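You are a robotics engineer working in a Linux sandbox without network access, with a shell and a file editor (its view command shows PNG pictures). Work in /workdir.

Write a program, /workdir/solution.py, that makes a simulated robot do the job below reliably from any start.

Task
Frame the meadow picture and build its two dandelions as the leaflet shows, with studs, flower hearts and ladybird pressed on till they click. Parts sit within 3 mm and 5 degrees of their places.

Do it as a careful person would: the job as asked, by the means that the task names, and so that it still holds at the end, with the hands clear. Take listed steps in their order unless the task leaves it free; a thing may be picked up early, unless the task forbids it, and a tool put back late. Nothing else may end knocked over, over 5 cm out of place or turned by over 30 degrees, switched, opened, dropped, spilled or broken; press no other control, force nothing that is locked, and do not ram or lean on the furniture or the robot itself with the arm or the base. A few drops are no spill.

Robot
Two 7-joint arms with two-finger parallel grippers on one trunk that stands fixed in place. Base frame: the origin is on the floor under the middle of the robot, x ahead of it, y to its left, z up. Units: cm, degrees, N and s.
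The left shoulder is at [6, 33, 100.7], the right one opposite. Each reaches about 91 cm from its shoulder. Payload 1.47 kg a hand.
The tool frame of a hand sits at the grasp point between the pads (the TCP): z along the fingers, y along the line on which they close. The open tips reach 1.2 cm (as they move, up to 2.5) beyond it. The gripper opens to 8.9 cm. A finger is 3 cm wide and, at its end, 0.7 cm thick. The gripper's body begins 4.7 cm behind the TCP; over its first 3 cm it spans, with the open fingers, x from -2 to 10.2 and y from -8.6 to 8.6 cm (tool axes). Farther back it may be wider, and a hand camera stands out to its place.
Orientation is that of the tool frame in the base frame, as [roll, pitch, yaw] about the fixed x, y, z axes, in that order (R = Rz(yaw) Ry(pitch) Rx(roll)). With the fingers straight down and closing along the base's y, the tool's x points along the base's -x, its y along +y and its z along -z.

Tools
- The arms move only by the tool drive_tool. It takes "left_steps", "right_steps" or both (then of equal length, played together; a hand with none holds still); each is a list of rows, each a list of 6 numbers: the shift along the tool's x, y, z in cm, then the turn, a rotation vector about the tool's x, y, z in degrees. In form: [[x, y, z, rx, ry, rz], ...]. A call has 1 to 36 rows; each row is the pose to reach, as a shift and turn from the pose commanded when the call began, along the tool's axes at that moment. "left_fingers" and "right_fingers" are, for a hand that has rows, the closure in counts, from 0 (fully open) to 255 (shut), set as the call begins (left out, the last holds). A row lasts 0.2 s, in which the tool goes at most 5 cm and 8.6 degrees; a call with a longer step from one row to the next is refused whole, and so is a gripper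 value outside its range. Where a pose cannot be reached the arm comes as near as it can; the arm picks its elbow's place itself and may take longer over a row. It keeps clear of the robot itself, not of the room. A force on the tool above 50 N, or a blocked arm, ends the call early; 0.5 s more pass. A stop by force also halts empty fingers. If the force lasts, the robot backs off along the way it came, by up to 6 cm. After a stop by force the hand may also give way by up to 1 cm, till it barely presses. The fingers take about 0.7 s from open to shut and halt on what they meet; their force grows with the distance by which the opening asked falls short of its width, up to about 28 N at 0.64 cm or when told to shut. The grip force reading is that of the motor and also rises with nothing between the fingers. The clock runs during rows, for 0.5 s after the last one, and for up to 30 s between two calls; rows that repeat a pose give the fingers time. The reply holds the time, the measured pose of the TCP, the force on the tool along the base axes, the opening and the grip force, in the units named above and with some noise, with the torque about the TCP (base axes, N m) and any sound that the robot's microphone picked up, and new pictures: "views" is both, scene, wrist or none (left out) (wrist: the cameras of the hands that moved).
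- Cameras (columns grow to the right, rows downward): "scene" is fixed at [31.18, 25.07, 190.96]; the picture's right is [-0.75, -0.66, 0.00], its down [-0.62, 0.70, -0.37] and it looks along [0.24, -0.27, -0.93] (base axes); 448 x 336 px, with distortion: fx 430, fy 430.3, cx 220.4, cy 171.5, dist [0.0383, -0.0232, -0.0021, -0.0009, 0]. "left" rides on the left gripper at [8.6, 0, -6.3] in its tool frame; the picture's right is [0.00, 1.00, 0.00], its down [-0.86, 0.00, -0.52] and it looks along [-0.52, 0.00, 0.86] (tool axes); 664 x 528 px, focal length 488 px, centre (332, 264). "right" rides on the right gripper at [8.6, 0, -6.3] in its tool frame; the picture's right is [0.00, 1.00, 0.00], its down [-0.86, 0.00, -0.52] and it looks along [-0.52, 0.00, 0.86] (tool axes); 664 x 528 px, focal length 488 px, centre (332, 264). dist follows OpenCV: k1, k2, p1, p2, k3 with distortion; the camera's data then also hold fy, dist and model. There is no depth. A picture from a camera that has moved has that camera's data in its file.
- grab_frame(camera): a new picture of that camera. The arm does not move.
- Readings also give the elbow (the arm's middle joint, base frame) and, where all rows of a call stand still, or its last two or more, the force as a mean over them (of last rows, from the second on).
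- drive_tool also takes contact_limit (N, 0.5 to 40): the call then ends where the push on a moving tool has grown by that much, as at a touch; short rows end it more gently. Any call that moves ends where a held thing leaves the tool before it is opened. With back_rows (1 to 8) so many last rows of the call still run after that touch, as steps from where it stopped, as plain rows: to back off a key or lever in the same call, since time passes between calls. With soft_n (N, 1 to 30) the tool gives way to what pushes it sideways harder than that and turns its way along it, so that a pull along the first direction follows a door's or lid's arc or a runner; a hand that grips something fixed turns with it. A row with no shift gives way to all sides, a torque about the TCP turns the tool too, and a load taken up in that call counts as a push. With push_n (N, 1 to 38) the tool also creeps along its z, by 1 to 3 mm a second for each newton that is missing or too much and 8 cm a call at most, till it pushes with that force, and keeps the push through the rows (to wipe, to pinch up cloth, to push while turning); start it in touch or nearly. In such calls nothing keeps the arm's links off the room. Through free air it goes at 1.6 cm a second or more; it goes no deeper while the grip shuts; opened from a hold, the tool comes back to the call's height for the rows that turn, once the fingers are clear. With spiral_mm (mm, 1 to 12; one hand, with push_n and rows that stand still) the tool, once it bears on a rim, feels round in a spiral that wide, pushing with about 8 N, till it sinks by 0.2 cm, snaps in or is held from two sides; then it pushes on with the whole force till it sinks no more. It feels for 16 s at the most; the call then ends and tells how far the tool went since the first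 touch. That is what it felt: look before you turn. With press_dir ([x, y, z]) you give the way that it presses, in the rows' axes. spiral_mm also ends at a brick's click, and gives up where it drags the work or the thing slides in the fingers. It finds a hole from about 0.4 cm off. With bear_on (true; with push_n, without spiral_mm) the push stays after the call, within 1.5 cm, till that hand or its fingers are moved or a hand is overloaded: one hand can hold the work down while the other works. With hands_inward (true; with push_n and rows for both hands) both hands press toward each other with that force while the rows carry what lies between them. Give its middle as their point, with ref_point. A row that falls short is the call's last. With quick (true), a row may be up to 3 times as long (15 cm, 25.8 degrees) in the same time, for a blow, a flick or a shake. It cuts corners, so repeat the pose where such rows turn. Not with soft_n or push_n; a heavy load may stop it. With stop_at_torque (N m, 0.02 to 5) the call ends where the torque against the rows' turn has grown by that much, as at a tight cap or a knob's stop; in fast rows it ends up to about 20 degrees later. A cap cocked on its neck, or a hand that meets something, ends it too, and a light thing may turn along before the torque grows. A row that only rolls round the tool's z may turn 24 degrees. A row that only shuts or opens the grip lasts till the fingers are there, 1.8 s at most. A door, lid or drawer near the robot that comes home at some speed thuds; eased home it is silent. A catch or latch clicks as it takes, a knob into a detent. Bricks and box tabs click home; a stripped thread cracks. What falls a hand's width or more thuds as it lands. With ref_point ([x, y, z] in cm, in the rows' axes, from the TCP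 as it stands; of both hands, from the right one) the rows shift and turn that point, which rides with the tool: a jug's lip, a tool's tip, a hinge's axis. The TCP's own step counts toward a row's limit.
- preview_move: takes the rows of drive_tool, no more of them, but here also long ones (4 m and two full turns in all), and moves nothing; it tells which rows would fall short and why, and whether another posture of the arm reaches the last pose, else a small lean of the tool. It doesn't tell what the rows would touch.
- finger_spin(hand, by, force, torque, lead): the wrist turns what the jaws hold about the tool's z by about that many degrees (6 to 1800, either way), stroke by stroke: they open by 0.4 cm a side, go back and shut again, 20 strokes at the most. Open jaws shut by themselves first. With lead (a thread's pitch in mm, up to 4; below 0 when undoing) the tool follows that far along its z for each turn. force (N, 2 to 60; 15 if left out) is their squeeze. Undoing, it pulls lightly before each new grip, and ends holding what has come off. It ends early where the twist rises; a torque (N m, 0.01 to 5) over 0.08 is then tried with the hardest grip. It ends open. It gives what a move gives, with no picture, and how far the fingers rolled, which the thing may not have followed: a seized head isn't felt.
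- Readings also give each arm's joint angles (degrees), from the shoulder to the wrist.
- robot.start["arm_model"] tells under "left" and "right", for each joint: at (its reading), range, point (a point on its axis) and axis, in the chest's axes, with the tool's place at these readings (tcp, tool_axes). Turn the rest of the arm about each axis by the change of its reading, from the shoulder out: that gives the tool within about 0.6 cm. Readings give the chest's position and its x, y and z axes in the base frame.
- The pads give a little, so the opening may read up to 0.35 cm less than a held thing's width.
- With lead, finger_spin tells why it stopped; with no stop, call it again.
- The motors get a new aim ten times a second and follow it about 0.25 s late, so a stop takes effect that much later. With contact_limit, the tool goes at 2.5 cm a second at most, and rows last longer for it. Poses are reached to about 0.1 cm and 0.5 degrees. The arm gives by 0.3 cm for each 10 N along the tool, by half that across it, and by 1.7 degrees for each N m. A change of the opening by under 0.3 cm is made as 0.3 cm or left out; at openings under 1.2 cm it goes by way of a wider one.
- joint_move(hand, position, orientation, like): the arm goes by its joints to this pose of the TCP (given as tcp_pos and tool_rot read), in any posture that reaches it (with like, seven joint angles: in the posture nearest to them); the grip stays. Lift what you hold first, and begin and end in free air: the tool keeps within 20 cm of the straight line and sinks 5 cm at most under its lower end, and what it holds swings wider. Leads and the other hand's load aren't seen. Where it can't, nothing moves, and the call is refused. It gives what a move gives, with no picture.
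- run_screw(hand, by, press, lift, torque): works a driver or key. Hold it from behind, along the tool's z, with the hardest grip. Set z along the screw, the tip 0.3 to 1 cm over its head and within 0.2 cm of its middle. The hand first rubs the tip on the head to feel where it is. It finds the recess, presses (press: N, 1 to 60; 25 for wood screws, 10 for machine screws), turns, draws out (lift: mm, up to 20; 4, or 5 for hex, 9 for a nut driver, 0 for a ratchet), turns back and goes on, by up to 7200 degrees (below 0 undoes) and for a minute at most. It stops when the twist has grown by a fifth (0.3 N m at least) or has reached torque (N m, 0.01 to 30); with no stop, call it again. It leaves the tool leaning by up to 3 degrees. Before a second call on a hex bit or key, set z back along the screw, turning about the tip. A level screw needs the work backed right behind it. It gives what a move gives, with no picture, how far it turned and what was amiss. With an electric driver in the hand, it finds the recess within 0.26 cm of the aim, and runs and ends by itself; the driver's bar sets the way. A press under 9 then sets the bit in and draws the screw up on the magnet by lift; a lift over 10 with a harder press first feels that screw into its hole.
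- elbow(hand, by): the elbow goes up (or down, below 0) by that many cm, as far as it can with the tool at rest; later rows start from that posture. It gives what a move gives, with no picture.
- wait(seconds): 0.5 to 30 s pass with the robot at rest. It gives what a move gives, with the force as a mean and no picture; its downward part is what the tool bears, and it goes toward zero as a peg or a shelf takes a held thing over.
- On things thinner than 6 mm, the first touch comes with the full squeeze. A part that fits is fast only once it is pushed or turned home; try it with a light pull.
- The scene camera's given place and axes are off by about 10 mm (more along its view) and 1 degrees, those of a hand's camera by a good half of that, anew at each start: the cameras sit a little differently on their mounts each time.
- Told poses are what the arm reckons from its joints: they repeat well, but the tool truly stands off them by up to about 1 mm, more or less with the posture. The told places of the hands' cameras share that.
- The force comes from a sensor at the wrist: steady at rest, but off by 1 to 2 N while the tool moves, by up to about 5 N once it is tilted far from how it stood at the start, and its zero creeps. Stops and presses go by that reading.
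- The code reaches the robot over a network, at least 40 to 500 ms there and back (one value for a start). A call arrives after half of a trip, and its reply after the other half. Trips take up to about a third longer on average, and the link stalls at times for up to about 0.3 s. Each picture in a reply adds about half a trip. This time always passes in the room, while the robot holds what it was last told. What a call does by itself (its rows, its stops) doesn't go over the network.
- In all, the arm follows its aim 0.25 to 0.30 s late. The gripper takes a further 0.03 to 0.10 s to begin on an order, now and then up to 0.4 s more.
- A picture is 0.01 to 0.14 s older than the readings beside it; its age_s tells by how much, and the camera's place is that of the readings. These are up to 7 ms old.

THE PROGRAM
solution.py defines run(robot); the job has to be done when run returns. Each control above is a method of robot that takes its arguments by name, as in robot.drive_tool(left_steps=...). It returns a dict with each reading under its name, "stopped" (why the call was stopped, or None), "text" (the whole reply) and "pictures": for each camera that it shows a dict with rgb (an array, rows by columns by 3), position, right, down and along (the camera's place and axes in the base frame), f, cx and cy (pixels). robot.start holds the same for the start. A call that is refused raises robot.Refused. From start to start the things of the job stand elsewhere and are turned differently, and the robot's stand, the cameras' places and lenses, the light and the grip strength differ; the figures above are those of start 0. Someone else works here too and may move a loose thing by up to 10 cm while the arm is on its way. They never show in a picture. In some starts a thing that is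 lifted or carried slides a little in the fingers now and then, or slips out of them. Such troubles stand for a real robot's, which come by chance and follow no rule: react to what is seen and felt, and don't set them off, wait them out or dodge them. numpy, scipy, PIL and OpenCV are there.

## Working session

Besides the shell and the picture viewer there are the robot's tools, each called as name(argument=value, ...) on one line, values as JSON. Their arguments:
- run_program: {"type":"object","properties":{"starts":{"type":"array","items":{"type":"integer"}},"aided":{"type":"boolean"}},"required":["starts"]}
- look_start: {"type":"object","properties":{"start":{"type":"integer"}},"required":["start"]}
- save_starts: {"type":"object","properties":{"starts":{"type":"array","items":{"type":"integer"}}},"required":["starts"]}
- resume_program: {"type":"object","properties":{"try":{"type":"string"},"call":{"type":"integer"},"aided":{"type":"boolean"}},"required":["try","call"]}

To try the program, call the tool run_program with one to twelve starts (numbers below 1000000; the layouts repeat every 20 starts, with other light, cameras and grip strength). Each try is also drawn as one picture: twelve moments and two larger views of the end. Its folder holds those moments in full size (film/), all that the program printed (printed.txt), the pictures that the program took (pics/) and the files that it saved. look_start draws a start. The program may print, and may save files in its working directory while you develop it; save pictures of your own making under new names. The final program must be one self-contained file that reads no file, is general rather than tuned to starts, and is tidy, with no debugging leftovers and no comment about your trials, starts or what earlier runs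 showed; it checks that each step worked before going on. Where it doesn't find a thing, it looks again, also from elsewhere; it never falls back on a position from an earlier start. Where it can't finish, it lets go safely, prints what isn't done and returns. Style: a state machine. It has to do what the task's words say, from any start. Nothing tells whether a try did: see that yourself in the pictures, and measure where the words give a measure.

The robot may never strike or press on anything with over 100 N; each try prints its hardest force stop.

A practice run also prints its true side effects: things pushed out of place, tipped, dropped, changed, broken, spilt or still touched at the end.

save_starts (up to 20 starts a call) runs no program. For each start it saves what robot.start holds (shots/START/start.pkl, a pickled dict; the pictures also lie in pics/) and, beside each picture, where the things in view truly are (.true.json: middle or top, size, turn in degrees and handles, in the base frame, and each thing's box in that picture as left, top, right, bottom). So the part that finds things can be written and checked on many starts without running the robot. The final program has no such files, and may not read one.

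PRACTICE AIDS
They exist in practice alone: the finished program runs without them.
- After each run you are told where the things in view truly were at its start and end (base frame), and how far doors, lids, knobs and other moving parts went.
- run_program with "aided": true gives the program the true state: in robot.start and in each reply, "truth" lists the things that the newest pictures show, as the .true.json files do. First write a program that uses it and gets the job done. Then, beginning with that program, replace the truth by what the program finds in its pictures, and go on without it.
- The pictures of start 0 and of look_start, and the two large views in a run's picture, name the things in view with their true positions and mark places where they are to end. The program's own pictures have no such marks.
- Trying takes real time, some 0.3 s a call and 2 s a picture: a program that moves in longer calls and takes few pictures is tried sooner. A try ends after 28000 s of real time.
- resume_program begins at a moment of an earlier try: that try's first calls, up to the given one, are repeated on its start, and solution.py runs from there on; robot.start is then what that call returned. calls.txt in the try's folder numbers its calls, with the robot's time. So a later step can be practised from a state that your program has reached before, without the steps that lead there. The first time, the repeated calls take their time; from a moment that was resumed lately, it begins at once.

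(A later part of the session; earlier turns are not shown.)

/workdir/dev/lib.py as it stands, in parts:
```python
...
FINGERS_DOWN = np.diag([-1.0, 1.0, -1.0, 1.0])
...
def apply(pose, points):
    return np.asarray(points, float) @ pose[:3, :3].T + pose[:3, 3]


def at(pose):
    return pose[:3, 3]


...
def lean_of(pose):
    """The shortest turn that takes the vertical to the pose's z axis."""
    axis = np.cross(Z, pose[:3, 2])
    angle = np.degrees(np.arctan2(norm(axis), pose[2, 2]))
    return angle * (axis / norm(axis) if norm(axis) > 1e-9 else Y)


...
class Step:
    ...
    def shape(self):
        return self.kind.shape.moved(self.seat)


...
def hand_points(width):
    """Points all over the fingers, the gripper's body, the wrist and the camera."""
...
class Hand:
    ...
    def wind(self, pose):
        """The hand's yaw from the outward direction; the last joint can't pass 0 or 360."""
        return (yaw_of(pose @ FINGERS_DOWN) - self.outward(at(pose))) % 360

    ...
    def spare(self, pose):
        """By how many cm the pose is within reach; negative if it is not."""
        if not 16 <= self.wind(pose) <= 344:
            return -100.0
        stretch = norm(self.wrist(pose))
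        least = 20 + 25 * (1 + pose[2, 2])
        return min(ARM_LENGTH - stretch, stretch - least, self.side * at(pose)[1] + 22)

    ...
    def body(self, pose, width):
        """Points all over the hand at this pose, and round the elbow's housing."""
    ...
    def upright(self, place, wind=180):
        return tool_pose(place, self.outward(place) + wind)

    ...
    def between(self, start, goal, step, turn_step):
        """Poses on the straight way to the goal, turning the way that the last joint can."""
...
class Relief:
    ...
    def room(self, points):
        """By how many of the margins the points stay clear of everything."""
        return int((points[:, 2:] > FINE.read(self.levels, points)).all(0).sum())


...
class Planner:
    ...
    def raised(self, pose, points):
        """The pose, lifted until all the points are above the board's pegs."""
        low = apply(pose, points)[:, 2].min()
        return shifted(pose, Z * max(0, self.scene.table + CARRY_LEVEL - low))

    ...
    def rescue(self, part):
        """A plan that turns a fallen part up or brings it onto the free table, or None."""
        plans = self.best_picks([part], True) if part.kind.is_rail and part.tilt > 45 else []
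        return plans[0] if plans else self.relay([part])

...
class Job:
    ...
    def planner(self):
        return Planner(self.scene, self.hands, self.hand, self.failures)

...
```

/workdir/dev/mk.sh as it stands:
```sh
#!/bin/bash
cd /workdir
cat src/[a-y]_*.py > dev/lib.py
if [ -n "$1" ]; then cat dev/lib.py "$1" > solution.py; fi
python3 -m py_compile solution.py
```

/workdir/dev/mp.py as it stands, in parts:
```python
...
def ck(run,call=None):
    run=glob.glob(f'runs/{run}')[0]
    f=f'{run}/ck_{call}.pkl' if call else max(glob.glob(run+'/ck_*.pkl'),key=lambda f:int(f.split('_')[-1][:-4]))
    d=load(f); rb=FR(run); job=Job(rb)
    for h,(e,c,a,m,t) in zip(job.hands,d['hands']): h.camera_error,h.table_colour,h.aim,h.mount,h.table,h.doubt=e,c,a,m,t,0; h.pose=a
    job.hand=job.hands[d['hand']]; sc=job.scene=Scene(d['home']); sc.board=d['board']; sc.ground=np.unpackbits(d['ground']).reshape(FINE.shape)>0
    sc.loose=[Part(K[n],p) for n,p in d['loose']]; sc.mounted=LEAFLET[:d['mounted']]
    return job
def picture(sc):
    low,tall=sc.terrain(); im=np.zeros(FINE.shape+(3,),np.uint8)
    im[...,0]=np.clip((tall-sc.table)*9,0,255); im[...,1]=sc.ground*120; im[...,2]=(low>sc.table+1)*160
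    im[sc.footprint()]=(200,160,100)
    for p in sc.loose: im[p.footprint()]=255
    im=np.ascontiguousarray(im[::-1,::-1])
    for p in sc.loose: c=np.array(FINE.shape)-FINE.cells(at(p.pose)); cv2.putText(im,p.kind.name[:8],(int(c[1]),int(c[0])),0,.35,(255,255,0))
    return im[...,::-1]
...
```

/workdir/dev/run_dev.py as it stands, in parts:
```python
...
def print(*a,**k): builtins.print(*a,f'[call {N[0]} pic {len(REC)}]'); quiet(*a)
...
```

```bash
cd /workdir && sed -n 300,600p src/g_job.py; cat src/h_dev.py; cat dev/run_dev.py
```

```text
        put = flat(at(plan.spot), yaw_of(hand.pose @ plan.grip)) @ inv(plan.grip)
        hand.move(placed(put, at(hand.aim)))
        if not hand.feel(shifted(put, Z * -1), 2.5, 0.2):
            raise Trouble(f"the {plan.part.kind.name} did not meet the table")
        pose = hand.pose @ plan.grip
        plan.part.pose = self.scene.on_table(pose)
        self.scene.loose += [] if plan.part.fallen else [plan.part]
        self.let_go()
        return self.resumed()

    def hand_over(self):
        """Passes a rail that is held the wrong way up to the other hand, which takes it from above."""
        giver, plan, kind = self.hand, self.plan, self.plan.part.kind
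        taker = idle = self.idle_hand
        rail = frame(MEETING + Z * self.scene.table, X * 90 * giver.side)
        give = min((pose @ inv(plan.grip) for pose in kind.alike(rail)), key=lambda pose: pose[2, 2])
        self.travel(giver.righted(give))
        giver.jump(give)
        self.measure_grip(giver.look())
        grip, part = grip_of(kind, 0, -5.2), Part(kind, np.eye(4))
        take = max((pose @ inv(grip) for pose in kind.alike(giver.pose @ plan.grip)),
                   key=lambda pose: norm(at(pose) - at(give)))
        taker.grip(kind.width + 2.5)
        taker.jump(take @ frame(-12 * Z))
        try:
            taker.take(part, take)
            self.hand, self.plan, idle = taker, Plan(taker, part, take, grip, 0, 0), giver
        finally:
            idle.grip(idle.width + 2)
            idle.move(idle.aim @ frame(-12 * Z))
            idle.jump(idle.parking)
        taker.jump(taker.righted(take))
        return State.ALIGN

    def align(self):
        """Measures the held part and its peg in one picture."""
        scene, plan, hand, step = self.scene, self.plan, self.hand, self.steps[0]
        kind, planner = step.kind, self.planner()
        way = planner.put(plan, scene.board @ step.seat)
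        if way is None or plan.tries > 3:
            return State.SET_ASIDE
        plan.tries, plan.put = plan.tries + 1, way[1]
        self.travel(planner.hover(hand, kind, plan.put, plan.grip))
        view = hand.look()
        if not self.measure_grip(view):
            raise Trouble(f"the {kind.name} does not sit in the fingers as it should")
        held = view.tool @ plan.grip
        seat = scene.locate_seat(view, step, kind.shape.cover(held, 0.1))
        debug(view, [(kind.shape, held), (scene.assembly, seat @ inv(step.seat))], kind.shape.cover(held, -0.01))
        turn = wrap(yaw_of(seat) - yaw_of(held), kind.period) if kind.period else 0
        if abs(turn) > 20 or norm(lean_of(held)) > 10:
            return State.ALIGN
        self.seat = flat(at(seat), yaw_of(held) + turn)
        if kind.is_rail:
            hole = min(apply(self.seat, kind.holes), key=lambda h: norm(h - at(view.pose)))
            self.seat = twisted(self.seat, np.r_[0, 0, 0, Z * (0, 0, 0.5, -0.5)[plan.tries - 1]], hole)
        return State.INSERT

    def gaps(self):
        """How far each hole of the held part stands above its place."""
        kind = self.plan.part.kind
        if kind.shape.solids:
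            self.measure_grip(self.hand.look())
        return (apply(self.hand.pose @ self.plan.grip, kind.holes) - apply(self.seat, kind.holes))[:, 2]

    def insert(self):
        """Lowers the part over its peg, and feels for the peg if it bears on the tip."""
        plan, hand, step = self.plan, self.hand, self.steps[0]
        seated = self.seat @ inv(plan.grip)
        above = shifted(seated, Z * (step.depth + 0.8))
        hand.move(placed(above, np.r_[at(above)[:2], at(hand.aim)[2]]), above)
        hand.clicked = False
        hand.feel(shifted(seated, Z * -0.4), 5, 0.15)
        log("touch", at(hand.pose) - at(seated))
        gaps = self.gaps()
        log("insert", gaps, step.depth, hand.clicked)
        if gaps.min() > 0.42 and not hand.clicked:
            hand.spiral()
            gaps = self.gaps()
            log("spiral", gaps, at(hand.pose) - at(seated))
        if not hand.clicked and (gaps.min() > 0.5 or gaps.max() > 0.5 + 0.3 * step.depth):
            raise Trouble(f"the {step.kind.name} did not go onto its peg")
        plan.put, plan.part.pose = hand.aim, self.seat
        self.let_go()
        return State.CHECK

    def check(self):
        """Looks whether the part sits on its seat; a click is proof enough."""
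        scene, hand, step = self.scene, self.hand, self.steps[0]
        view = None
        if step.kind.is_rail:
            view = self.look_at(at(self.seat), 32, hand.wind(hand.pose))
        sits = scene.shows_mounted(view or hand.look(), step)
        if not sits and not hand.clicked and not self.plan.retaken:
            return State.RETAKE
        return self.seated()

    def seated(self):
        step = self.steps[0]
        self.scene.mounted.append(step)
        self.unpressed = step.kind.clicks and not self.hand.clicked
        return State.PRESS if self.unpressed else self.next_step()

    def retake(self):
        """Grips again a part that does not seem to sit well on its seat."""
        plan = self.plan
        plan.retaken = True
        self.travel(plan.put @ frame(-STAND_OFF * Z))
        self.hand.take(plan.part, plan.put)
        self.holding = True
        return State.ALIGN

    def press(self):
        """Presses the cap home with the tips of the shut fingers."""
        scene, plan, hand, step = self.scene, self.plan, self.plan.hand, self.scene.mounted[-1]
        plan.presses += 1
        if plan.presses > 1 or plan.part.fallen:
            self.use(hand)
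            self.travel(plan.put @ frame(-STAND_OFF * Z))
            scene.locate_board(hand.look())
        top = apply(scene.board @ step.seat, Z * step.kind.height)
        touch = placed(plan.put, top - plan.put[:3, 2] * tip_reach(0))
        hand.move(placed(touch, np.r_[at(touch)[:2], at(hand.aim)[2] + 0.5]), opening=0)
        hand.move(shifted(touch, Z * 1.2))
        for force in (20, 28, 36):
            hand.feel(shifted(touch, Z * -3), force, 0.15)
            log("press", force, hand.clicked, at(hand.pose) - at(touch))
            hand.move(shifted(touch, Z * 1.2))
            if hand.clicked:
                break
        if not hand.clicked and plan.presses < 2:
            return State.PRESS
        if not hand.clicked:
            self.faults.append(f"{step} did not click")
        self.unpressed = False
        return self.next_step()

    # ---- the board

    def slide(self):
        """Draws the board over the table by its near rail, which the pegs hold."""
        scene, handle = self.scene, Part(LONG_RAIL, self.scene.board @ LEAFLET[0].seat)
        self.slides += 1
        way = self.destination @ inv(scene.board)
        plans = (next((plan for plan in self.planner().picks(handle, hand, False)
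                       if hand.spare(way @ plan.pick) > 0.5 and plan.pick[2, 2] < -0.999), None)
                 for hand in self.hands)
        plan = min(filter(None, plans), key=lambda plan: plan.cost, default=None)
        if plan is None:
            raise Trouble("no hand can slide the board")
        hand, grip = plan.hand, inv(plan.pick) @ scene.board
        self.use(hand)
        hand.grip(plan.opening)
        self.travel(stand_off(LONG_RAIL, plan.pick))
        scene.locate_board(hand.look())
        hand.take(handle, scene.board @ inv(grip))
        try:
            hand.feel(scene.on_table(self.destination) @ inv(grip), 12, 0.5)
        finally:
            scene.board = scene.on_table(hand.pose @ grip)
        self.let_go()
        scene.locate_board(hand.look())
        log("slid", at(scene.board) - at(self.destination), yaw_of(scene.board) - yaw_of(self.destination))
        return State.CHOOSE

    def restore(self):
        """Puts the board back where it stood, and takes the hand away to where it sees the picture."""
        scene = self.scene
        if norm((at(scene.board) - at(scene.home))[:2]) > 0.6 and self.may_slide():
            self.destination = scene.home
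            return State.SLIDE
        if self.look_at(at(scene.board), 42, self.hand.mirrored(300)) is None:
            self.travel(self.hand.parking)
        print("Not done: " + ", ".join(self.faults) if self.faults else "The picture is finished.")
        return State.DONE

    # ---- when things go wrong

    def recover(self):
        """Gets the hand clear, and goes on according to what it holds."""
        plan, hand = self.plan, self.hand
        if not self.calibrated:
            return State.FIND_BOARD
        if plan:
            self.failures.append((plan.hand, plan.hand.wind(plan.pick)))
        if self.holding:
            plan.part.pose = placed(plan.part.pose, at(hand.pose @ plan.grip))
            plan.part.fallen |= not hand.holds(plan.part)
        if self.holding and hand.holds(plan.part):
            self.lift()
        else:
            self.let_go()
        return State.REFIND_BOARD if isinstance(self.trouble, BoardMoved) else self.resumed()

    def resumed(self):
        plan = self.plan
        if self.holding:
            return self.picked() if plan.spot is None else State.SET_ASIDE
        if plan and plan.part not in self.scene.loose and plan.part.kind in self.scene.missing():
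            self.lost = plan.part
            return State.FIND_FALLEN if plan.part.fallen else State.FIND_MOVED
        return State.PRESS if self.unpressed else State.CHOOSE

    def set_aside(self):
        """Finds a new spot for the held part, so that it can be taken anew."""
        plan, planner = self.plan, self.planner()
        spots = (spot for spot in planner.spots(plan.part)
                 if plan.spot is None or norm(at(spot) - at(plan.spot)) > 4)
        plan.spot = next((spot for spot in spots if planner.put(plan, spot)), None)
        return State.GIVE_UP if plan.spot is None else State.RELAY

    def views_of(self, place, distance, winds):
        """Pictures of a place from several sides, one after the other."""
        if not self.holding:
            self.use(self.hand if self.hand.side * place[1] > -12 else self.idle_hand)
            self.hand.grip(FULL_OPENING)
        winds = sorted(winds, reverse=bool(self.hand.wind(self.hand.pose) > 180))
        return filter(None, (self.look_at(place, distance, wind) for wind in winds))

    def find_moved(self):
        """Looks round the place from which a part was moved."""
        scene, lost = self.scene, self.lost
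        for view in self.views_of(at(lost.pose), lost.kind.length + 30, (90, 180, 270)):
            scene.observe(view)
            if lost.kind not in scene.missing():
                return State.CHOOSE
        return State.FIND_FALLEN

    def find_fallen(self):
        """Looks for a part that has slipped out, first from afar, then closely how it lies."""
        scene, lost, step = self.scene, self.lost, self.steps[0]
        log("LOST", at(lost.pose))
        scene.loose = [part for part in scene.loose if part is not lost]
        places = [at(scene.on_table(lost.pose))] + [at(scene.home) + (-5, y, 0) for y in (0, 25, -25, 45)]
        for distance, place in zip((lost.kind.length + 30, 48, 48, 48, 48), places):
            views = list(self.views_of(place, distance, (100, 260)))
            part = views and spot_fallen(views, lost.kind, scene, place, 0.6 * distance)
            if part:
                turn = 15 * (self.effort % 3 - 1)
                views = list(self.views_of(apply(part.pose, lost.kind.middle), lost.kind.length + 19,
                                           (60 + turn, 180 + turn, 300 + turn)))
                part = views and measure_fallen(views, part, scene)
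            astray = part and (part.tilt > 15 or norm(at(part.pose) - at(scene.board @ step.seat)) > 0.6)
            aligned = self.plan and self.plan.put is not None
            if aligned and not astray and any(scene.shows_mounted(view, step) for view in views):
                return self.seated()
            if part:
                log("FOUND", apply(part.pose, part.kind.middle), part.tilt, part.fallen)
                scene.loose.append(part)
                return State.CHOOSE
        return State.SEARCH

    def refind_board(self):
        """Looks for the board from afar; someone may have moved it."""
        scene, before = self.scene, self.scene.board
        for view in self.views_of(at(before), 50, (60, 150, 240, 330)):
            load = self.plan.part.kind.shape.cover(view.tool @ self.plan.grip, 0.2) if self.holding else []
            spotted = spot_board(view, scene.assembly, [scene.table], load)
            scene.board = before if spotted is None else scene.on_table(spotted)
            with suppress(BoardMoved):
                scene.locate_board(view, load, 0.6)
                if norm(at(scene.board) - at(before)) > 1.5:
                    scene.home = shifted(scene.home, at(scene.board) - at(before))
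                return self.resumed()
        if self.holding:
            return State.SET_ASIDE
        print("The picture board was not found again.")
        return State.GIVE_UP

    def give_up(self):
        """Sets down what is held, takes the hand away and tells what is not done."""
        with suppress(Trouble, ValueError, self.robot.Refused):
            if self.holding and self.set_aside() is State.RELAY:
                self.relay()
        with suppress(Trouble, ValueError, self.robot.Refused):
            if self.holding:
                self.hand.feel(shifted(self.hand.aim, Z * -15), 2.5)
            if self.scene:
                self.let_go()
                self.travel(self.hand.parking)
        unpressed = [f"{self.scene.mounted[-1]} did not click"] if self.unpressed else []
        print("Not done:", ", ".join(self.faults + unpressed + [str(step) for step in self.steps]))
        return State.DONE


def log(*a): pass
def debug(*a): pass


import pickle,time,sys,traceback
T0=time.time(); REC=[]; N=[0]; JOB=[None]
def fmt(a):
    if isinstance(a,str) or a is None or isinstance(a,(bool,np.bool_)): return str(a)
    return str(np.round(np.asarray(a,float),2).tolist())
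import builtins
LOG=open('log.txt','w',buffering=1)
def quiet(*a,**k): builtins.print(*a,file=LOG)
def print(*a,**k): builtins.print(*a,f'[call {N[0]} pic {len(REC)}]'); quiet(*a)
def log(*a):
    quiet('   ',*[fmt(x) for x in a])
    if a[0]=='FOUND' and TRUTH: a=a+(str([(t['name'],t['centre'],t['tilt']) for t in things(TRUTH[-1][1]) if norm(t['centre']-a[1])<2.5]),)
    if a[0] in('LOST','FOUND','spiral'): builtins.print('   ',*[fmt(x) for x in a],(JOB[0].plan.part if a[0]=='spiral' else JOB[0].lost).kind.name,f'[call {N[0]} pic {len(REC)}]')
def debug(view,items,cover=[]):
    im=(255*(view.rgb/255.)**.75).astype(np.uint8)
    for k,(shape,pose) in enumerate(items):
        p,n=view.contour(shape,pose,cover if k else [],900)
        for u in view.project(p)[::2]: cv2.circle(im,tuple(np.rint(u*16).astype(int)),6,(255,0,255),-1,cv2.LINE_AA,4)
    cv2.imwrite(f'dbg_{len(REC)-1:03d}.jpg',im[...,::-1])
class Spy:
    def __init__(s,r): s.r=r; s.start=r.start; s.Refused=r.Refused; s.t=0
    def __getattr__(s,n):
        def f(**k):
            try: rep=getattr(s.r,n)(**k)
            except s.Refused:
                if n=='joint_move': h=[h for h in JOB[0].hands if h.name==k['hand']][0]; print('refused',h.name,fmt(at(h.pose)),fmt(h.pose[:3,2]),h.joints.round(),'->',fmt(k['position']),np.round(k['like']))
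                raise
            N[0]+=1; s.t=rep.get('t',s.t)
            st=rep.get('stopped')
            if rep.get('truth') and rep.get('pictures'): TRUTH.append((len(REC),rep['truth']))
            extra=[x for x in rep if not x.startswith(('left_','right_','chest')) and x not in ('stopped','text','t','pictures','truth','stops so far','taken') and not x.startswith(('stopped','hardest')) and 'joints allow' not in x and x!='heard' or (x=='heard' and rep[x]!='snap')]
            if (st and 'as was asked' not in st) or extra: (quiet if 'spiral_mm' in k else print)('    #',N[0],n,str(st)[:160],[(x,rep[x]) for x in extra])
            return rep
        return f
_look=Hand.look
def look(s):
    v=_look(s); j=JOB[0]; sc=j.scene
    REC.append(dict(hand=s.name,mount=s.mount,err=s.camera_error,rgb=cv2.imencode('.png',v.rgb,[cv2.IMWRITE_PNG_COMPRESSION,1])[1],told=v.told,width=v.width,f=v.focal,state=j.now,board=sc and sc.board,mounted=sc and len(sc.mounted),colour=s.table_colour,grip=j.plan.grip if j.holding else None,kind=j.plan.part.kind.name if j.plan else None,loose=sc and [(p.kind.name,p.pose) for p in sc.loose]))
    return v
Hand.look=look
def save(job):
    sc=job.scene
    d=dict(hands=[(h.camera_error,h.table_colour,h.aim,h.mount,h.table) for h in job.hands],hand=job.hands.index(job.hand),board=sc.board,home=sc.home,ground=np.packbits(sc.ground),loose=[(p.kind.name,p.pose) for p in sc.loose],mounted=len(sc.mounted))
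    pickle.dump(d,open(f'ck_{N[0]}.pkl','wb'))
def restore(job,blob):
    d=pickle.loads(blob); K={k.name:k for k in KINDS}
    for h,(e,c,a,m,t) in zip(job.hands,d['hands']): h.camera_error,h.table_colour,h.aim,h.mount,h.table,h.doubt=e,c,a,m,t,0
    job.hand=job.hands[d['hand']]; sc=job.scene=Scene(d['home']); sc.board=d['board']; sc.ground=np.unpackbits(d['ground']).reshape(FINE.shape)>0
    sc.loose=[Part(K[n],p,Counter({K[n]:1})) for n,p in d['loose']]; sc.mounted=LEAFLET[:d['mounted']]
    job.calibrated=True; job.find_board=lambda: State.CHOOSE
RESUME=None
TRUTH=[]
def things(t): return t['things'] if isinstance(t,dict) else t
def verdict(robot,job):
    T=[]
    try:
        if job.holding or job.steps: print('VERDICT FAIL unfinished'); return
        for p,d in (((-3.6,-7,2),16),((0,0,0),42)):
            job.look_at(apply(job.scene.board,p),d,job.hand.mirrored(300)); T+=things(TRUTH[-1][1])
        for p,w in (((-9,-13,2),240),((-9,-11,2),120),((-10,-10,2),330)):
            if not any('ladyb' in t['name'] for t in T): job.look_at(apply(job.scene.board,p),15,job.hand.mirrored(w)); T+=things(TRUTH[-1][1])
    except Exception as e: print('verdict look',e)
    b=[t for t in T if t['name']=='meadow picture']
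    c=[t['centre'][:2] for t in T if t['name']=='corner stud']; c=np.unique(c,axis=0)
    if len(c)!=4: print('VERDICT studs?',c); return
    c=c[np.argsort(c[:,1])]; yaw=bearing(c[2:].mean(0)-c[:2].mean(0))-90
    b=[dict(centre=np.r_[c.mean(0),0],yaw=yaw-90)]
    B=flat((*b[0]['centre'][:2],74),yaw); bad=[]; o=99
    for st in LEAFLET:
        want=apply(B@st.seat,Z*st.kind.height/2); t=min(T,key=lambda t:norm(t['centre']-want)); d=t['centre']-want
        if t.get('tilt',0)>4 or norm(d[:2])>.3 or abs(d[2])>.11+.04*(st.kind is LADYBIRD) or abs(max(t['size'][:2])-st.kind.length)>.15: bad.append((str(st),t['name'],d.round(2).tolist()))
        if st.kind is LADYBIRD: o=wrap(t['yaw']-b[0]['yaw'])
    b0=next((t for _,tt in [(0,robot.start['truth'])]+TRUTH for t in things(tt) if t['name']=='meadow picture'),dict(centre=b[0]['centre'],yaw=b[0]['yaw']))
    print('VERDICT','OK' if not bad and abs(o)<5 else 'FAIL',bad[:4],'ladybird %.1f'%o,'board moved',(np.array(b[0]['centre'])-b0['centre'])[:2].round(1).tolist(),'%.1f'%(b[0]['yaw']-b0['yaw']))
def run(robot):
    spy=Spy(robot)
    if RESUME:
        spy.start=dict(pickle.loads(RESUME[2]),**{k:v for k,v in robot.start.items() if k!='pictures'}); N[0]=RESUME[0]
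    job=JOB[0]=Job(spy)
    if RESUME: restore(job,RESUME[1])
    else: pickle.dump({'arm_model':robot.start['arm_model'],'pictures':{n:{k:v for k,v in p.items() if k!='rgb'} for n,p in robot.start['pictures'].items()}},open('start.pkl','wb'))
    for st in State:
        name=st.name.lower()
        if hasattr(job,name):
            def wrapd(f=getattr(job,name),name=name):
                job.now=name; p=job.plan
                if name=='choose': save(job)
                if name=='pick': quiet(f"PICK {p.part.kind.name} {at(p.part.pose)[:2].round(1)} {p.hand.name} wind {p.hand.wind(p.pick):.0f} lean {norm(lean_of(p.pick@FINGERS_DOWN)):.0f} cost {p.cost:.1f} spot {None if p.spot is None else at(p.spot)[:2]} | call {N[0]} pic {len(REC)} t {spy.t:.0f} real {time.time()-T0:.0f}")
                elif name not in('choose','check','align','insert','press'): (print if name in('search','set_aside','retake','refind_board','hand_over') else quiet)(name.upper(),f'| call {N[0]} pic {len(REC)} t {spy.t:.0f}',fmt(at(job.destination)-at(job.scene.board)) if name=='slide' else [k.name for k in job.scene.missing()] if name=='search' else '')
                return f()
            setattr(job,name,wrapd)
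    try: job.run()
    except Exception: print(traceback.format_exc())
    if 'truth' in robot.start: verdict(robot,job)
    print('END calls',N[0],'pics',len(REC),'t',spy.t,'real',round(time.time()-T0),'MB',__import__('resource').getrusage(0).ru_maxrss//1024)
    pickle.dump(dict(truth=TRUTH,views=REC,ground=job.scene and job.scene.ground),open('rec.pkl','wb'))
```

```bash
cd /workdir && ls runs | tail -20; grep -n "" runs/035_start9/log.txt | sed -n 1,400p | grep -v "board \|pegs \|cal " | tail -120 | cut -c1-220; cat dev/mp.py; cat dev/t33.py; cat dev/t36.py; cat dev/drops.py; cat dev/ld.py
```

```text
033_start12
033_start16
033_start17
033_start19
033_start3
033_start9
034_start1
034_start2
034_start3
034_start4
034_start5
034_start6
035_start11
035_start13
035_start14
035_start15
035_start18
035_start7
035_start8
035_start9
90:    way [[152.0, 0.99, 1.0], [124.0, 0.8, 179.0], [66.0, 0.72, 38.0], [66.0, 0.71, 40.0]]
91:    FOUND [52.48, -36.17, 74.72] 0.0 False
92:PICK stud [ 52.5 -36.2] right wind 153 lean 0 cost 5.4 spot None | call 233 pic 61 t 464 real 367
93:    width 0.86
94:PICK: the fingers hold 0.86 cm, not a stud
95:RECOVER | call 239 pic 62 t 481 
96:PICK stud [ 52.5 -36.2] right wind 214 lean 0 cost 5.4 spot None | call 241 pic 62 t 484 real 374
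97:PICK: the stud is not where it was
98:RECOVER | call 244 pic 63 t 489 
99:PICK stud [ 45.4 -38.6] right wind 248 lean 0 cost 5.6 spot None | call 246 pic 63 t 493 real 379
100:    width 1.83
101:    grip 0.88 [-0.01, -0.0, -0.02] [-0.0, -0.12, -0.0]
102:    # 254 drive_tool stopped in row 4 (right hand): the held thing left the tool; the commanded pose is now the measured one []
103:ALIGN: stopped in row 4 (right hand): the held thing left the tool; the commanded pose is now the measured one
104:RECOVER | call 254 pic 65 t 506 
105:FIND_FALLEN | call 256 pic 65 t 508 
106:    LOST [45.45, -38.59, 80.82]
107:    fallen 0.58 [40.6, -38.59, 75.07] 77.61
108:    fallen 0.63 [40.49, -38.54, 74.91] 90.12
109:    way [[135.0, 0.85, 179.0], [38.0, 0.62, 45.0], [14.0, 0.55, 49.0], [14.0, 0.54, 86.0]]
110:    FOUND [40.59, -38.43, 74.79] 179.05 True
111:PICK stud [ 40.6 -38.4] right wind 118 lean 14 cost 15.1 spot [ 40. -39.] | call 268 pic 70 t 532 real 409
112:    width 1.83
113:RELAY | call 273 pic 70 t 554 
114:FIND_FALLEN | call 279 pic 70 t 568 
115:    LOST [40.03, -38.97, 74.02]
116:    fallen 0.75 [39.96, -38.72, 75.04] 126.06
117:    fallen 0.62 [39.81, -38.86, 75.05] 33.73
118:    way [[129.0, 0.84, 179.0], [77.0, 0.9, 4.0], [23.0, 0.57, 47.0], [23.0, 0.56, 125.0]]
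119:    FOUND [39.89, -38.8, 74.8] 179.38 True
120:PICK stud [ 39.9 -38.8] right wind 121 lean 14 cost 15.1 spot [ 40. -39.] | call 293 pic 75 t 596 real 443
121:    width 1.87
122:RELAY | call 298 pic 75 t 615 
123:FIND_FALLEN | call 304 pic 75 t 629 
124:    LOST [40.02, -39.02, 74.02]
125:    fallen 0.74 [40.02, -38.87, 75.1] 104.85
126:    fallen 0.76 [39.9, -38.87, 75.13] 39.17
127:    way [[136.0, 0.85, 179.0], [68.0, 0.88, 1.0], [45.0, 0.65, 42.0], [36.0, 0.67, 29.0]]
128:    FOUND [39.88, -38.85, 74.79] 179.09 True
129:PICK stud [ 39.9 -38.8] right wind 127 lean 0 cost 15.1 spot [ 40. -39.] | call 318 pic 80 t 656 real 472
130:    width 1.76
131:RELAY | call 323 pic 80 t 674 
132:FIND_FALLEN | call 329 pic 80 t 688 
133:    LOST [40.02, -38.99, 74.02]
134:    fallen 0.75 [39.91, -39.06, 75.11] 80.86
135:    fallen 0.62 [39.94, -39.0, 75.06] 27.74
136:    way [[132.0, 0.84, 179.0], [76.0, 0.91, 1.0], [31.0, 0.6, 48.0], [30.0, 0.58, 124.0]]
137:    FOUND [40.01, -38.96, 74.78] 179.33 True
138:PICK stud [ 40.  -38.9] right wind 122 lean 14 cost 15.1 spot [ 40. -39.] | call 342 pic 85 t 714 real 500
139:    width 1.87
140:RELAY | call 348 pic 85 t 733 
141:FIND_FALLEN | call 354 pic 85 t 747 
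142:    LOST [40.05, -38.98, 74.02]
143:    fallen 0.74 [39.95, -38.8, 75.08] 117.53
144:    fallen 0.62 [39.89, -38.95, 75.08] 30.18
145:    way [[130.0, 0.84, 179.0], [78.0, 0.91, 2.0], [36.0, 0.62, 41.0], [36.0, 0.62, 45.0]]
146:    FOUND [39.94, -38.88, 74.8] 179.14 True
147:PICK stud [ 39.9 -38.9] right wind 123 lean 14 cost 15.1 spot [ 40. -39.] | call 368 pic 90 t 775 real 529
148:    width 1.83
149:RELAY | call 373 pic 90 t 793 
150:FIND_FALLEN | call 379 pic 90 t 807 
151:    LOST [40.04, -39.0, 74.02]
152:    fallen 0.74 [39.97, -38.86, 75.06] 117.28
153:    fallen 0.76 [39.99, -38.88, 75.14] 39.76
154:    way [[140.0, 0.85, 178.0], [67.0, 0.86, 2.0], [45.0, 0.69, 31.0], [44.0, 0.68, 30.0]]
155:    FOUND [39.98, -38.89, 74.76] 178.38 True
156:PICK stud [ 40.  -38.9] right wind 189 lean 14 cost 7.6 spot [ 40. -43.] | call 393 pic 95 t 835 real 555
157:    width 1.83
158:RELAY | call 399 pic 95 t 854 
159:FIND_FALLEN | call 409 pic 95 t 875 
160:    LOST [40.08, -42.96, 74.02]
161:    fallen 0.83 [40.15, -42.87, 75.1] 64.0
162:    fallen 0.86 [40.13, -42.9, 75.09] 67.75
163:    way [[172.0, 0.96, 86.0], [98.0, 0.83, 51.0], [97.0, 0.83, 53.0], [56.0, 0.63, 137.0]]
164:    FOUND [40.16, -42.86, 74.91] 85.62 True
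165:PICK stud [ 40.4 -42.2] right wind 75 lean 14 cost 3.9 spot [ 40. -43.] | call 431 pic 100 t 908 real 586
166:    width 1.87
167:RELAY | call 441 pic 100 t 933 
168:RELAY: no clear way for the hand
169:RECOVER | call 441 pic 100 t 933 
170:SET_ASIDE | call 442 pic 100 t 935 
171:RELAY | call 442 pic 100 t 935 
172:RELAY: no clear way for the hand
173:RECOVER | call 442 pic 100 t 935 
174:SET_ASIDE | call 443 pic 100 t 936 
175:RELAY | call 443 pic 100 t 936 
176:RELAY: no clear way for the hand
177:RECOVER | call 443 pic 100 t 936 
178:SET_ASIDE | call 444 pic 100 t 937 
179:RELAY | call 444 pic 100 t 937 
180:RELAY: no clear way for the hand
181:RECOVER | call 444 pic 100 t 937 
182:SET_ASIDE | call 445 pic 100 t 938 
183:RELAY | call 445 pic 100 t 938 
184:RELAY: no clear way for the hand
185:RECOVER | call 445 pic 100 t 938 
186:SET_ASIDE | call 446 pic 100 t 940 
187:RELAY | call 446 pic 100 t 940 
188:RELAY: no clear way for the hand
189:RECOVER | call 446 pic 100 t 940 
190:SET_ASIDE | call 447 pic 100 t 941 
191:RELAY | call 447 pic 100 t 941 
192:RELAY: no clear way for the hand
193:RECOVER | call 447 pic 100 t 941 
194:SET_ASIDE | call 448 pic 100 t 942 
195:RELAY | call 448 pic 100 t 942 
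196:RELAY: no clear way for the hand
197:RECOVER | call 448 pic 100 t 942 
198:SET_ASIDE | call 449 pic 100 t 943 
199:RELAY | call 449 pic 100 t 943 
200:RELAY: no clear way for the hand
201:RECOVER | call 449 pic 100 t 943 
202:SET_ASIDE | call 450 pic 100 t 944 
203:RELAY | call 450 pic 100 t 944 
204:RELAY: no clear way for the hand
205:GIVE_UP | call 450 pic 100 t 944 
206:SET_ASIDE | call 450 pic 100 t 944 
207:RELAY | call 450 pic 100 t 944 
208:Not done: stud (near left corner), stud (far left corner), calyx (left flower), calyx (right flower), yellow wide ring (left flower), white wide ring (right flower), orange small ring (left flower), grey small ring (
209:END calls 460 pics 100 t 960.5 real 603 MB 415
# mp.py RUN [CALL]: map at a checkpoint
from ld import *
class FR:
    def __init__(s,run):
        s.start=dict(load('shots/0/start.pkl')); s.start.update({k:v for k,v in load(sorted(glob.glob('runs/*_'+run.split('_')[-1]+'/start.pkl'))[0]).items() if k!='pictures'})
def ck(run,call=None):
    run=glob.glob(f'runs/{run}')[0]
    f=f'{run}/ck_{call}.pkl' if call else max(glob.glob(run+'/ck_*.pkl'),key=lambda f:int(f.split('_')[-1][:-4]))
    d=load(f); rb=FR(run); job=Job(rb)
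    for h,(e,c,a,m,t) in zip(job.hands,d['hands']): h.camera_error,h.table_colour,h.aim,h.mount,h.table,h.doubt=e,c,a,m,t,0; h.pose=a
    job.hand=job.hands[d['hand']]; sc=job.scene=Scene(d['home']); sc.board=d['board']; sc.ground=np.unpackbits(d['ground']).reshape(FINE.shape)>0
    sc.loose=[Part(K[n],p) for n,p in d['loose']]; sc.mounted=LEAFLET[:d['mounted']]
    return job
def picture(sc):
    low,tall=sc.terrain(); im=np.zeros(FINE.shape+(3,),np.uint8)
    im[...,0]=np.clip((tall-sc.table)*9,0,255); im[...,1]=sc.ground*120; im[...,2]=(low>sc.table+1)*160
    im[sc.footprint()]=(200,160,100)
    for p in sc.loose: im[p.footprint()]=255
    im=np.ascontiguousarray(im[::-1,::-1])
    for p in sc.loose: c=np.array(FINE.shape)-FINE.cells(at(p.pose)); cv2.putText(im,p.kind.name[:8],(int(c[1]),int(c[0])),0,.35,(255,255,0))
    return im[...,::-1]
if __name__=='__main__':
    ims=[picture(ck(*a.split(':')).scene) for a in sys.argv[1:]]
    while len(ims)%2: ims.append(ims[0]*0)
    cv2.imwrite('v/s1.png',np.vstack([np.hstack(ims[i:i+2]) for i in range(0,len(ims),2)]))
from mp import *
job=ck('030_start14'); sc=job.scene
old=sc.loose[-1]
for kind in (STUD,GREY_RING,CALYX):
  for tilt,yaw in ((180,0),(135,0),(90,0),(90,90),(90,180),(90,270),(28,40)):
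    pose=flat((44,-13,0),yaw)@frame(turn=X*tilt); pose=shifted(pose,Z*(sc.table-apply(pose,kind.shape.points)[:,2].min()))
    part=sc.loose[-1]=Part(kind,pose,fallen=True); t=time.time(); pl=job.planner(); p=pl.rescue(part)
    if not p: print(kind.name,tilt,yaw,'none'); continue
    put=pl.put(p,p.spot)[1]; held=put@inv(p.pick)@pose
    print(kind.name,tilt,yaw,p.hand.name,'cost %.1f pick lean %.0f wind %.0f put lean %.0f end tilt %.0f drop %.2f'%(p.cost,norm(lean_of(p.pick@FINGERS_DOWN)),p.hand.wind(p.pick),norm(lean_of(put@FINGERS_DOWN)),norm(lean_of(held)),apply(held,kind.shape.points)[:,2].min()-sc.table),at(p.spot)[:2],'%.1fs'%(time.time()-t))
from t32 import *
import lib
lib.log=lambda *a: a[0] in('way','ribs','fallen') and print('      ',a[0],[np.round(np.array(x,float),2).tolist() for x in a[1:]])
ims=[]
for a in sys.argv[1:]:
    run,i,name=a.split(':'); vs,S=get(run,int(i)); kind=K[name.replace('_',' ')]; t=time.time()
    for k in list(cache_):
        if k!=run: del cache_[k]
    p=spot_fallen(vs[:2],kind,S,aim(vs[0]),30); q=p and measure_fallen(vs[2:],p,S)
    print(a,q and (apply(q.pose,kind.middle).round(1),round(q.tilt),q.fallen),'%.1fs'%(time.time()-t))
    q=q or p
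    if q: ims+=[tile(v,kind,q.pose,name) for v in vs[2:]]
sheet_(ims)

_choose0=Job.choose; SAMPLES=[]
def _choose(job):
    sc=job.scene; seed=int(abs(job.robot.start['left_joint angles'][0]+job.robot.start['right_tcp_pos'][0])*100); rng=np.random.default_rng(seed)
    if len(sc.mounted)<STAGE(at(sc.home)): return _choose0(job)
    todo=[p for p in sc.loose]; todo.sort(key=lambda p:(not p.kind.is_rail,rng.random())); n=0
    for part in todo:
        if n>=9: break
        try:
            kind=part.kind; part=min((p for p in sc.loose if p.kind is kind and not p.fallen),key=lambda p:norm(at(p.pose)-at(part.pose)),default=None)
            plans=part and job.planner().best_picks([part],True)
            if not plans: continue
            job.plan=p=plans[0]; p.spot=part.pose; job.now='pick'; keep=[q for q in sc.loose if q.fallen]
            st=Job.pick(job); sc.loose=[q for q in sc.loose if not any(q.overlaps(k) for k in keep) and not q.fallen]+keep
            if st is not State.RELAY: continue
            hand=job.hand; a=at(hand.aim)
            for _ in range(30):
                b=apply(sc.board,(rng.uniform(-9,9),rng.uniform(-12,12),0)); u=rng.choice([.4,.75,1,1]); g=np.r_[(a+(b-a)*u)[:2],a[2]]
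                goal=job.planner().raised(tool_pose(g,hand.outward(g)+np.clip(hand.wind(hand.aim)+rng.uniform(-60,60),30,330),lean_of(hand.aim@FINGERS_DOWN)),at(p.grip)[None])
                if hand.spare(goal)>1 and job.planner().relief().room(hand.body(goal,5))>=2: break
            job.travel(goal); place=at(sc.on_table(hand.aim@p.grip))
            if not kind.is_rail: hand.move(twisted(goal,np.r_[0,0,.3,flat((0,0,0),hand.outward(at(goal))+rng.uniform(-50,50))[:3,1]*-rng.uniform(0,25)],at(goal)))
            hand.grip(hand.width+2); job.holding=False; hand.move(goal); job.lift(); job.now='lost'; i=len(REC); n+=1
            list(job.views_of(place,kind.length+30,(100,260)))
            known=[apply(q.pose,q.kind.middle) for q in sc.loose]+[apply(sc.board@s.seat,s.kind.middle) for s in sc.mounted]
            word={'ladybird':'ladyb'}.get(kind.name,kind.name.split()[-1])
            def mine(k): return min([t for _,tt in TRUTH[-k:] for t in things(tt) if word in t['name'] and abs(max(t['size'])-kind.length)<.4 and min(norm(t['centre']-q) for q in known+[Z])>.7],key=lambda t:norm(t['centre']-place),default=None)
            t=mine(2); aim=np.array(t['centre']) if t else place
            if aim[2]<70: continue
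            j=len(REC); list(job.views_of(aim,kind.length+19,(60,180,300))); t=mine(3) or t
            print('SAMPLE',kind.name,i,t and (t['centre'],t['tilt']))
            if t:
                SAMPLES.append(dict(kind=kind.name,far=(i,j),near=(j,len(REC)),place=place,truth=t,ground=np.packbits(sc.ground)))
                pickle.dump(SAMPLES,open('samples.pkl','wb'))
                sc.loose.append(Part(kind,flat(np.array(t['centre'])-kind.middle,t['yaw']),Counter({kind:99}),fallen=True))
        except (Trouble,job.robot.Refused) as e: print('trouble',e); job.let_go()
    return State.DONE
Job.choose=_choose
verdict=lambda *a:None
_st=[]
def STAGE(h):
    if not _st: _st.append(int(np.random.default_rng(int(JOB[0].robot.start['left_joint angles'][0]*-10)%1000).choice(CHOICES)))
    return _st[0]
import sys; sys.path.insert(0,'/workdir/dev'); import os; os.chdir("/workdir")
from lib import *; import pickle,time,glob,json
from m import sheet,load
np.set_printoptions(suppress=True,linewidth=200)
class FH:
    def __init__(s,r): s.mount=r['mount']; s.camera_error=r['err'].copy(); s.doubt=0; s.width=8.9
def mkview(h,d):
    h.width=d['width']; T=d['told']; h.pose=T@inv(h.mount)
    return View(h,dict(rgb=d['rgb'],f=d['f'],cx=332,cy=264,position=at(T),right=T[:3,0],down=T[:3,1],along=T[:3,2]))
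def loadrec(path):
    rec=load(path); out={}
    for n in ('right','left'):
        h=FH(rec[n]); h.name=n; out[n]=(h,[mkview(h,d) for d in rec[n]['views']],rec[n]['board'])
    return out
def draw(v,items,scale=1,gamma=0.8,cover=[]):
    im=(255*(v.rgb/255.)**gamma).astype(np.uint8)
    if scale!=1: im=cv2.resize(im,None,fx=scale,fy=scale,interpolation=cv2.INTER_CUBIC)
    for shape,pose in items:
        p,n=v.contour(shape,pose,cover,900)
        for u in (v.project(p)+.5)*scale-.5: cv2.circle(im,tuple(np.rint(u*16).astype(int)),8,(255,0,255),-1,cv2.LINE_AA,4)
    return im

def scatter(rows,out='v/s1.png'):
    im=np.full((900,1800,3),230,np.uint8)
    f=[lambda a,b,l:(int(100+(a+.2)*380),int(150-b*280)),lambda a,b,l:(int(1000+(a+.2)*380),int(350-l*330))]
    for k in (0,1):
        for a in np.arange(-.25,1.9,.25): p=f[k](a,0,0); cv2.line(im,(p[0],0),(p[0],900),(190,190,190)); cv2.putText(im,'%.2f'%a,(p[0],890),0,.4,(0,0,0))
        for y in np.arange(-2.5,1.1,.25): p=f[k](-.4,y,y); cv2.line(im,(k*900,p[1]),(k*900+900,p[1]),(190,190,190)); cv2.putText(im,'%.2f'%y,(k*900,p[1]),0,.4,(0,0,0))
        for n,a,b,l,c in rows:
            p=f[k](a,b,l); cv2.circle(im,p,7,tuple(int(x) for x in c),-1); cv2.putText(im,n,(p[0]-4,p[1]+4),0,.4,(0,0,0) if sum(c)>250 else (255,255,255))
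    cv2.imwrite(out,im[...,::-1])

K={k.name:k for k in KINDS}
def recs(run):
    R=load(sorted(glob.glob(f'runs/{run}/rec.pkl') or glob.glob(f'runs/{run}*/rec.pkl'))[0])['views']
    for r in R:
        if r['rgb'].ndim<3: r['rgb']=cv2.imdecode(r['rgb'],1)
    return R
def setup(r):
    h=FH(r); h.table_colour=r['colour']; h.name=r['hand']; v=mkview(h,r)
    S=Scene(r['board']); S.mounted=LEAFLET[:r['mounted']]; S.loose=[Part(K[n],p) for n,p in r['loose']]
    return v,S
```

```bash
cd /workdir && dev/mk.sh dev/run_dev.py; ls runs/035_start9 | tr '\n' ' ' | cut -c1-900; sed -n 60,92p runs/035_start9/log.txt | cut -c1-200; cat > dev/t37.py <<'E'
from mp import *
job=ck('035_start9',431); sc=job.scene
part=sc.loose[-1]; part.fallen=True; print(part.kind.name,part.tilt,at(part.pose))
pl=job.planner(); p=pl.rescue(part); hand=p.hand
put=pl.put(p,p.spot)[1]; print(p.cost,at(p.spot),hand.wind(put),norm(lean_of(put@FINGERS_DOWN)),hand.spare(put))
sc.loose.remove(part); hand.aim=p.pick; hand.width=1.87; pl=job.planner()
load=apply(p.grip,part.kind.shape.points); goal=pl.raised(put,at(p.grip)[None])
points=np.vstack([hand_points(1.9),load]); first,last=pl.raised(hand.aim,points),pl.raised(goal,points)
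end=pl.raised(hand.upright(at(last),hand.wind(last)),points)
for a,b in ((first,end),(end,last)):
    print([(pl.relief().room(hand.body(q,1.87)),round(hand.spare(q),1),round(hand.wind(q))) for q in hand.between(a,b,1.5,8)])
cv2.imwrite('v/s1.png',picture(sc))
E
python3 dev/t37.py
```

```text
calls.txt ck_117.pkl ck_135.pkl ck_155.pkl ck_176.pkl ck_187.pkl ck_209.pkl ck_233.pkl ck_241.pkl ck_246.pkl ck_268.pkl ck_293.pkl ck_318.pkl ck_342.pkl ck_368.pkl ck_393.pkl ck_431.pkl ck_71.pkl ck_91.pkl dbg_024.jpg dbg_026.jpg dbg_029.jpg dbg_031.jpg dbg_034.jpg dbg_036.jpg dbg_039.jpg dbg_041.jpg dbg_044.jpg dbg_046.jpg dbg_051.jpg dbg_053.jpg film film.png log.txt pics printed.txt rec.pkl solution.py start.pkl 
    board 0.84 [-0.03, -0.03, -0.1] -0.09 bare 0.83 [0.03, 0.01, 0.0] 0.05
    check stud (near right corner) 1.0 0.05 0.63
    press 20.0 True [0.07, 0.01, 0.04]
SLIDE | call 176 pic 47 t 364 [-7.5, -3.0, 0.0]
    board 0.82 [0.06, 0.04, 0.03] -0.1 bare 1.0 [0.01, -0.02, 0.0] 0.1
    width 2.61
    board 0.75 [0.09, 0.2, 0.1] 0.0 bare 0.0 [0.0, 0.0, 0.0] 0.0
    slid [0.11, 0.18, 0.0] 0.07
PICK stud [ 49.1 -30.1] right wind 176 lean 0 cost 2.5 spot None | call 187 pic 49 t 384 real 320
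    width 1.87
    grip 0.94 [0.01, 0.01, 0.02] [-0.0, 0.03, -0.0]
    grip 0.78 [-0.0, -0.01, -0.01] [-0.0, -0.5, 0.0]
    board 0.74 [0.02, -0.12, -0.04] 0.22 bare 0.36 [0.01, -0.01, 0.0] 0.03
    pegs 1.0 [-0.08, -0.02, 0.0]
    touch [0.06, -0.01, 0.18]
    grip 0.91 [0.0, 0.01, 0.01] [-0.0, 0.07, -0.0]
    insert [0.17] 0.85 False
    board 0.78 [-0.02, 0.01, -0.09] -0.05 bare 0.47 [0.05, -0.02, 0.0] -0.0
    check stud (far right corner) 0.63 0.09 0.73
    press 20.0 True [0.1, 0.08, 0.02]
PICK stud [ 52.3 -34. ] right wind 181 lean 0 cost 5.1 spot None | call 209 pic 54 t 422 real 341
    width 1.83
    grip 1.0 [-0.0, 0.01, -0.0] [0.0, 0.3, -0.0]
    # 219 drive_tool stopped in row 4 (right hand): the held thing left the tool; the commanded pose is now the measured one []
ALIGN: stopped in row 4 (right hand): the held thing left the tool; the commanded pose is now the measured one
RECOVER | call 219 pic 56 t 438 
FIND_FALLEN | call 221 pic 56 t 440 
    LOST [52.33, -34.01, 80.82]
    fallen 0.77 [52.52, -36.23, 74.84] 15.85
    fallen 0.8 [52.54, -36.17, 74.78] 7.38
    way [[152.0, 0.99, 1.0], [124.0, 0.8, 179.0], [66.0, 0.72, 38.0], [66.0, 0.71, 40.0]]
    FOUND [52.48, -36.17, 74.72] 0.0 False
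PICK stud [ 52.5 -36.2] right wind 153 lean 0 cost 5.4 spot None | call 233 pic 61 t 464 real 367
stud 85.62346512826406 [ 40.35923199 -42.18593318  74.86109493]
3.9271639019436466 [ 40.         -43.          74.01696705] 89.07963028007289 70.0 2.0539519703055262
[(1, np.float64(10.0), 79), (0, np.float64(9.8), 82), (0, np.float64(9.4), 86), (0, np.float64(8.9), 89)]
[(1, np.float64(8.8), 89), (2, np.float64(8.5), 89), (3, np.float64(8.0), 89), (3, np.float64(7.2), 89), (3, np.float64(6.2), 89), (3, np.float64(5.0), 89), (3, np.float64(3.6), 89), (3, np.float64(2.1), 89), (3, np.float64(0.4), 89)]
```

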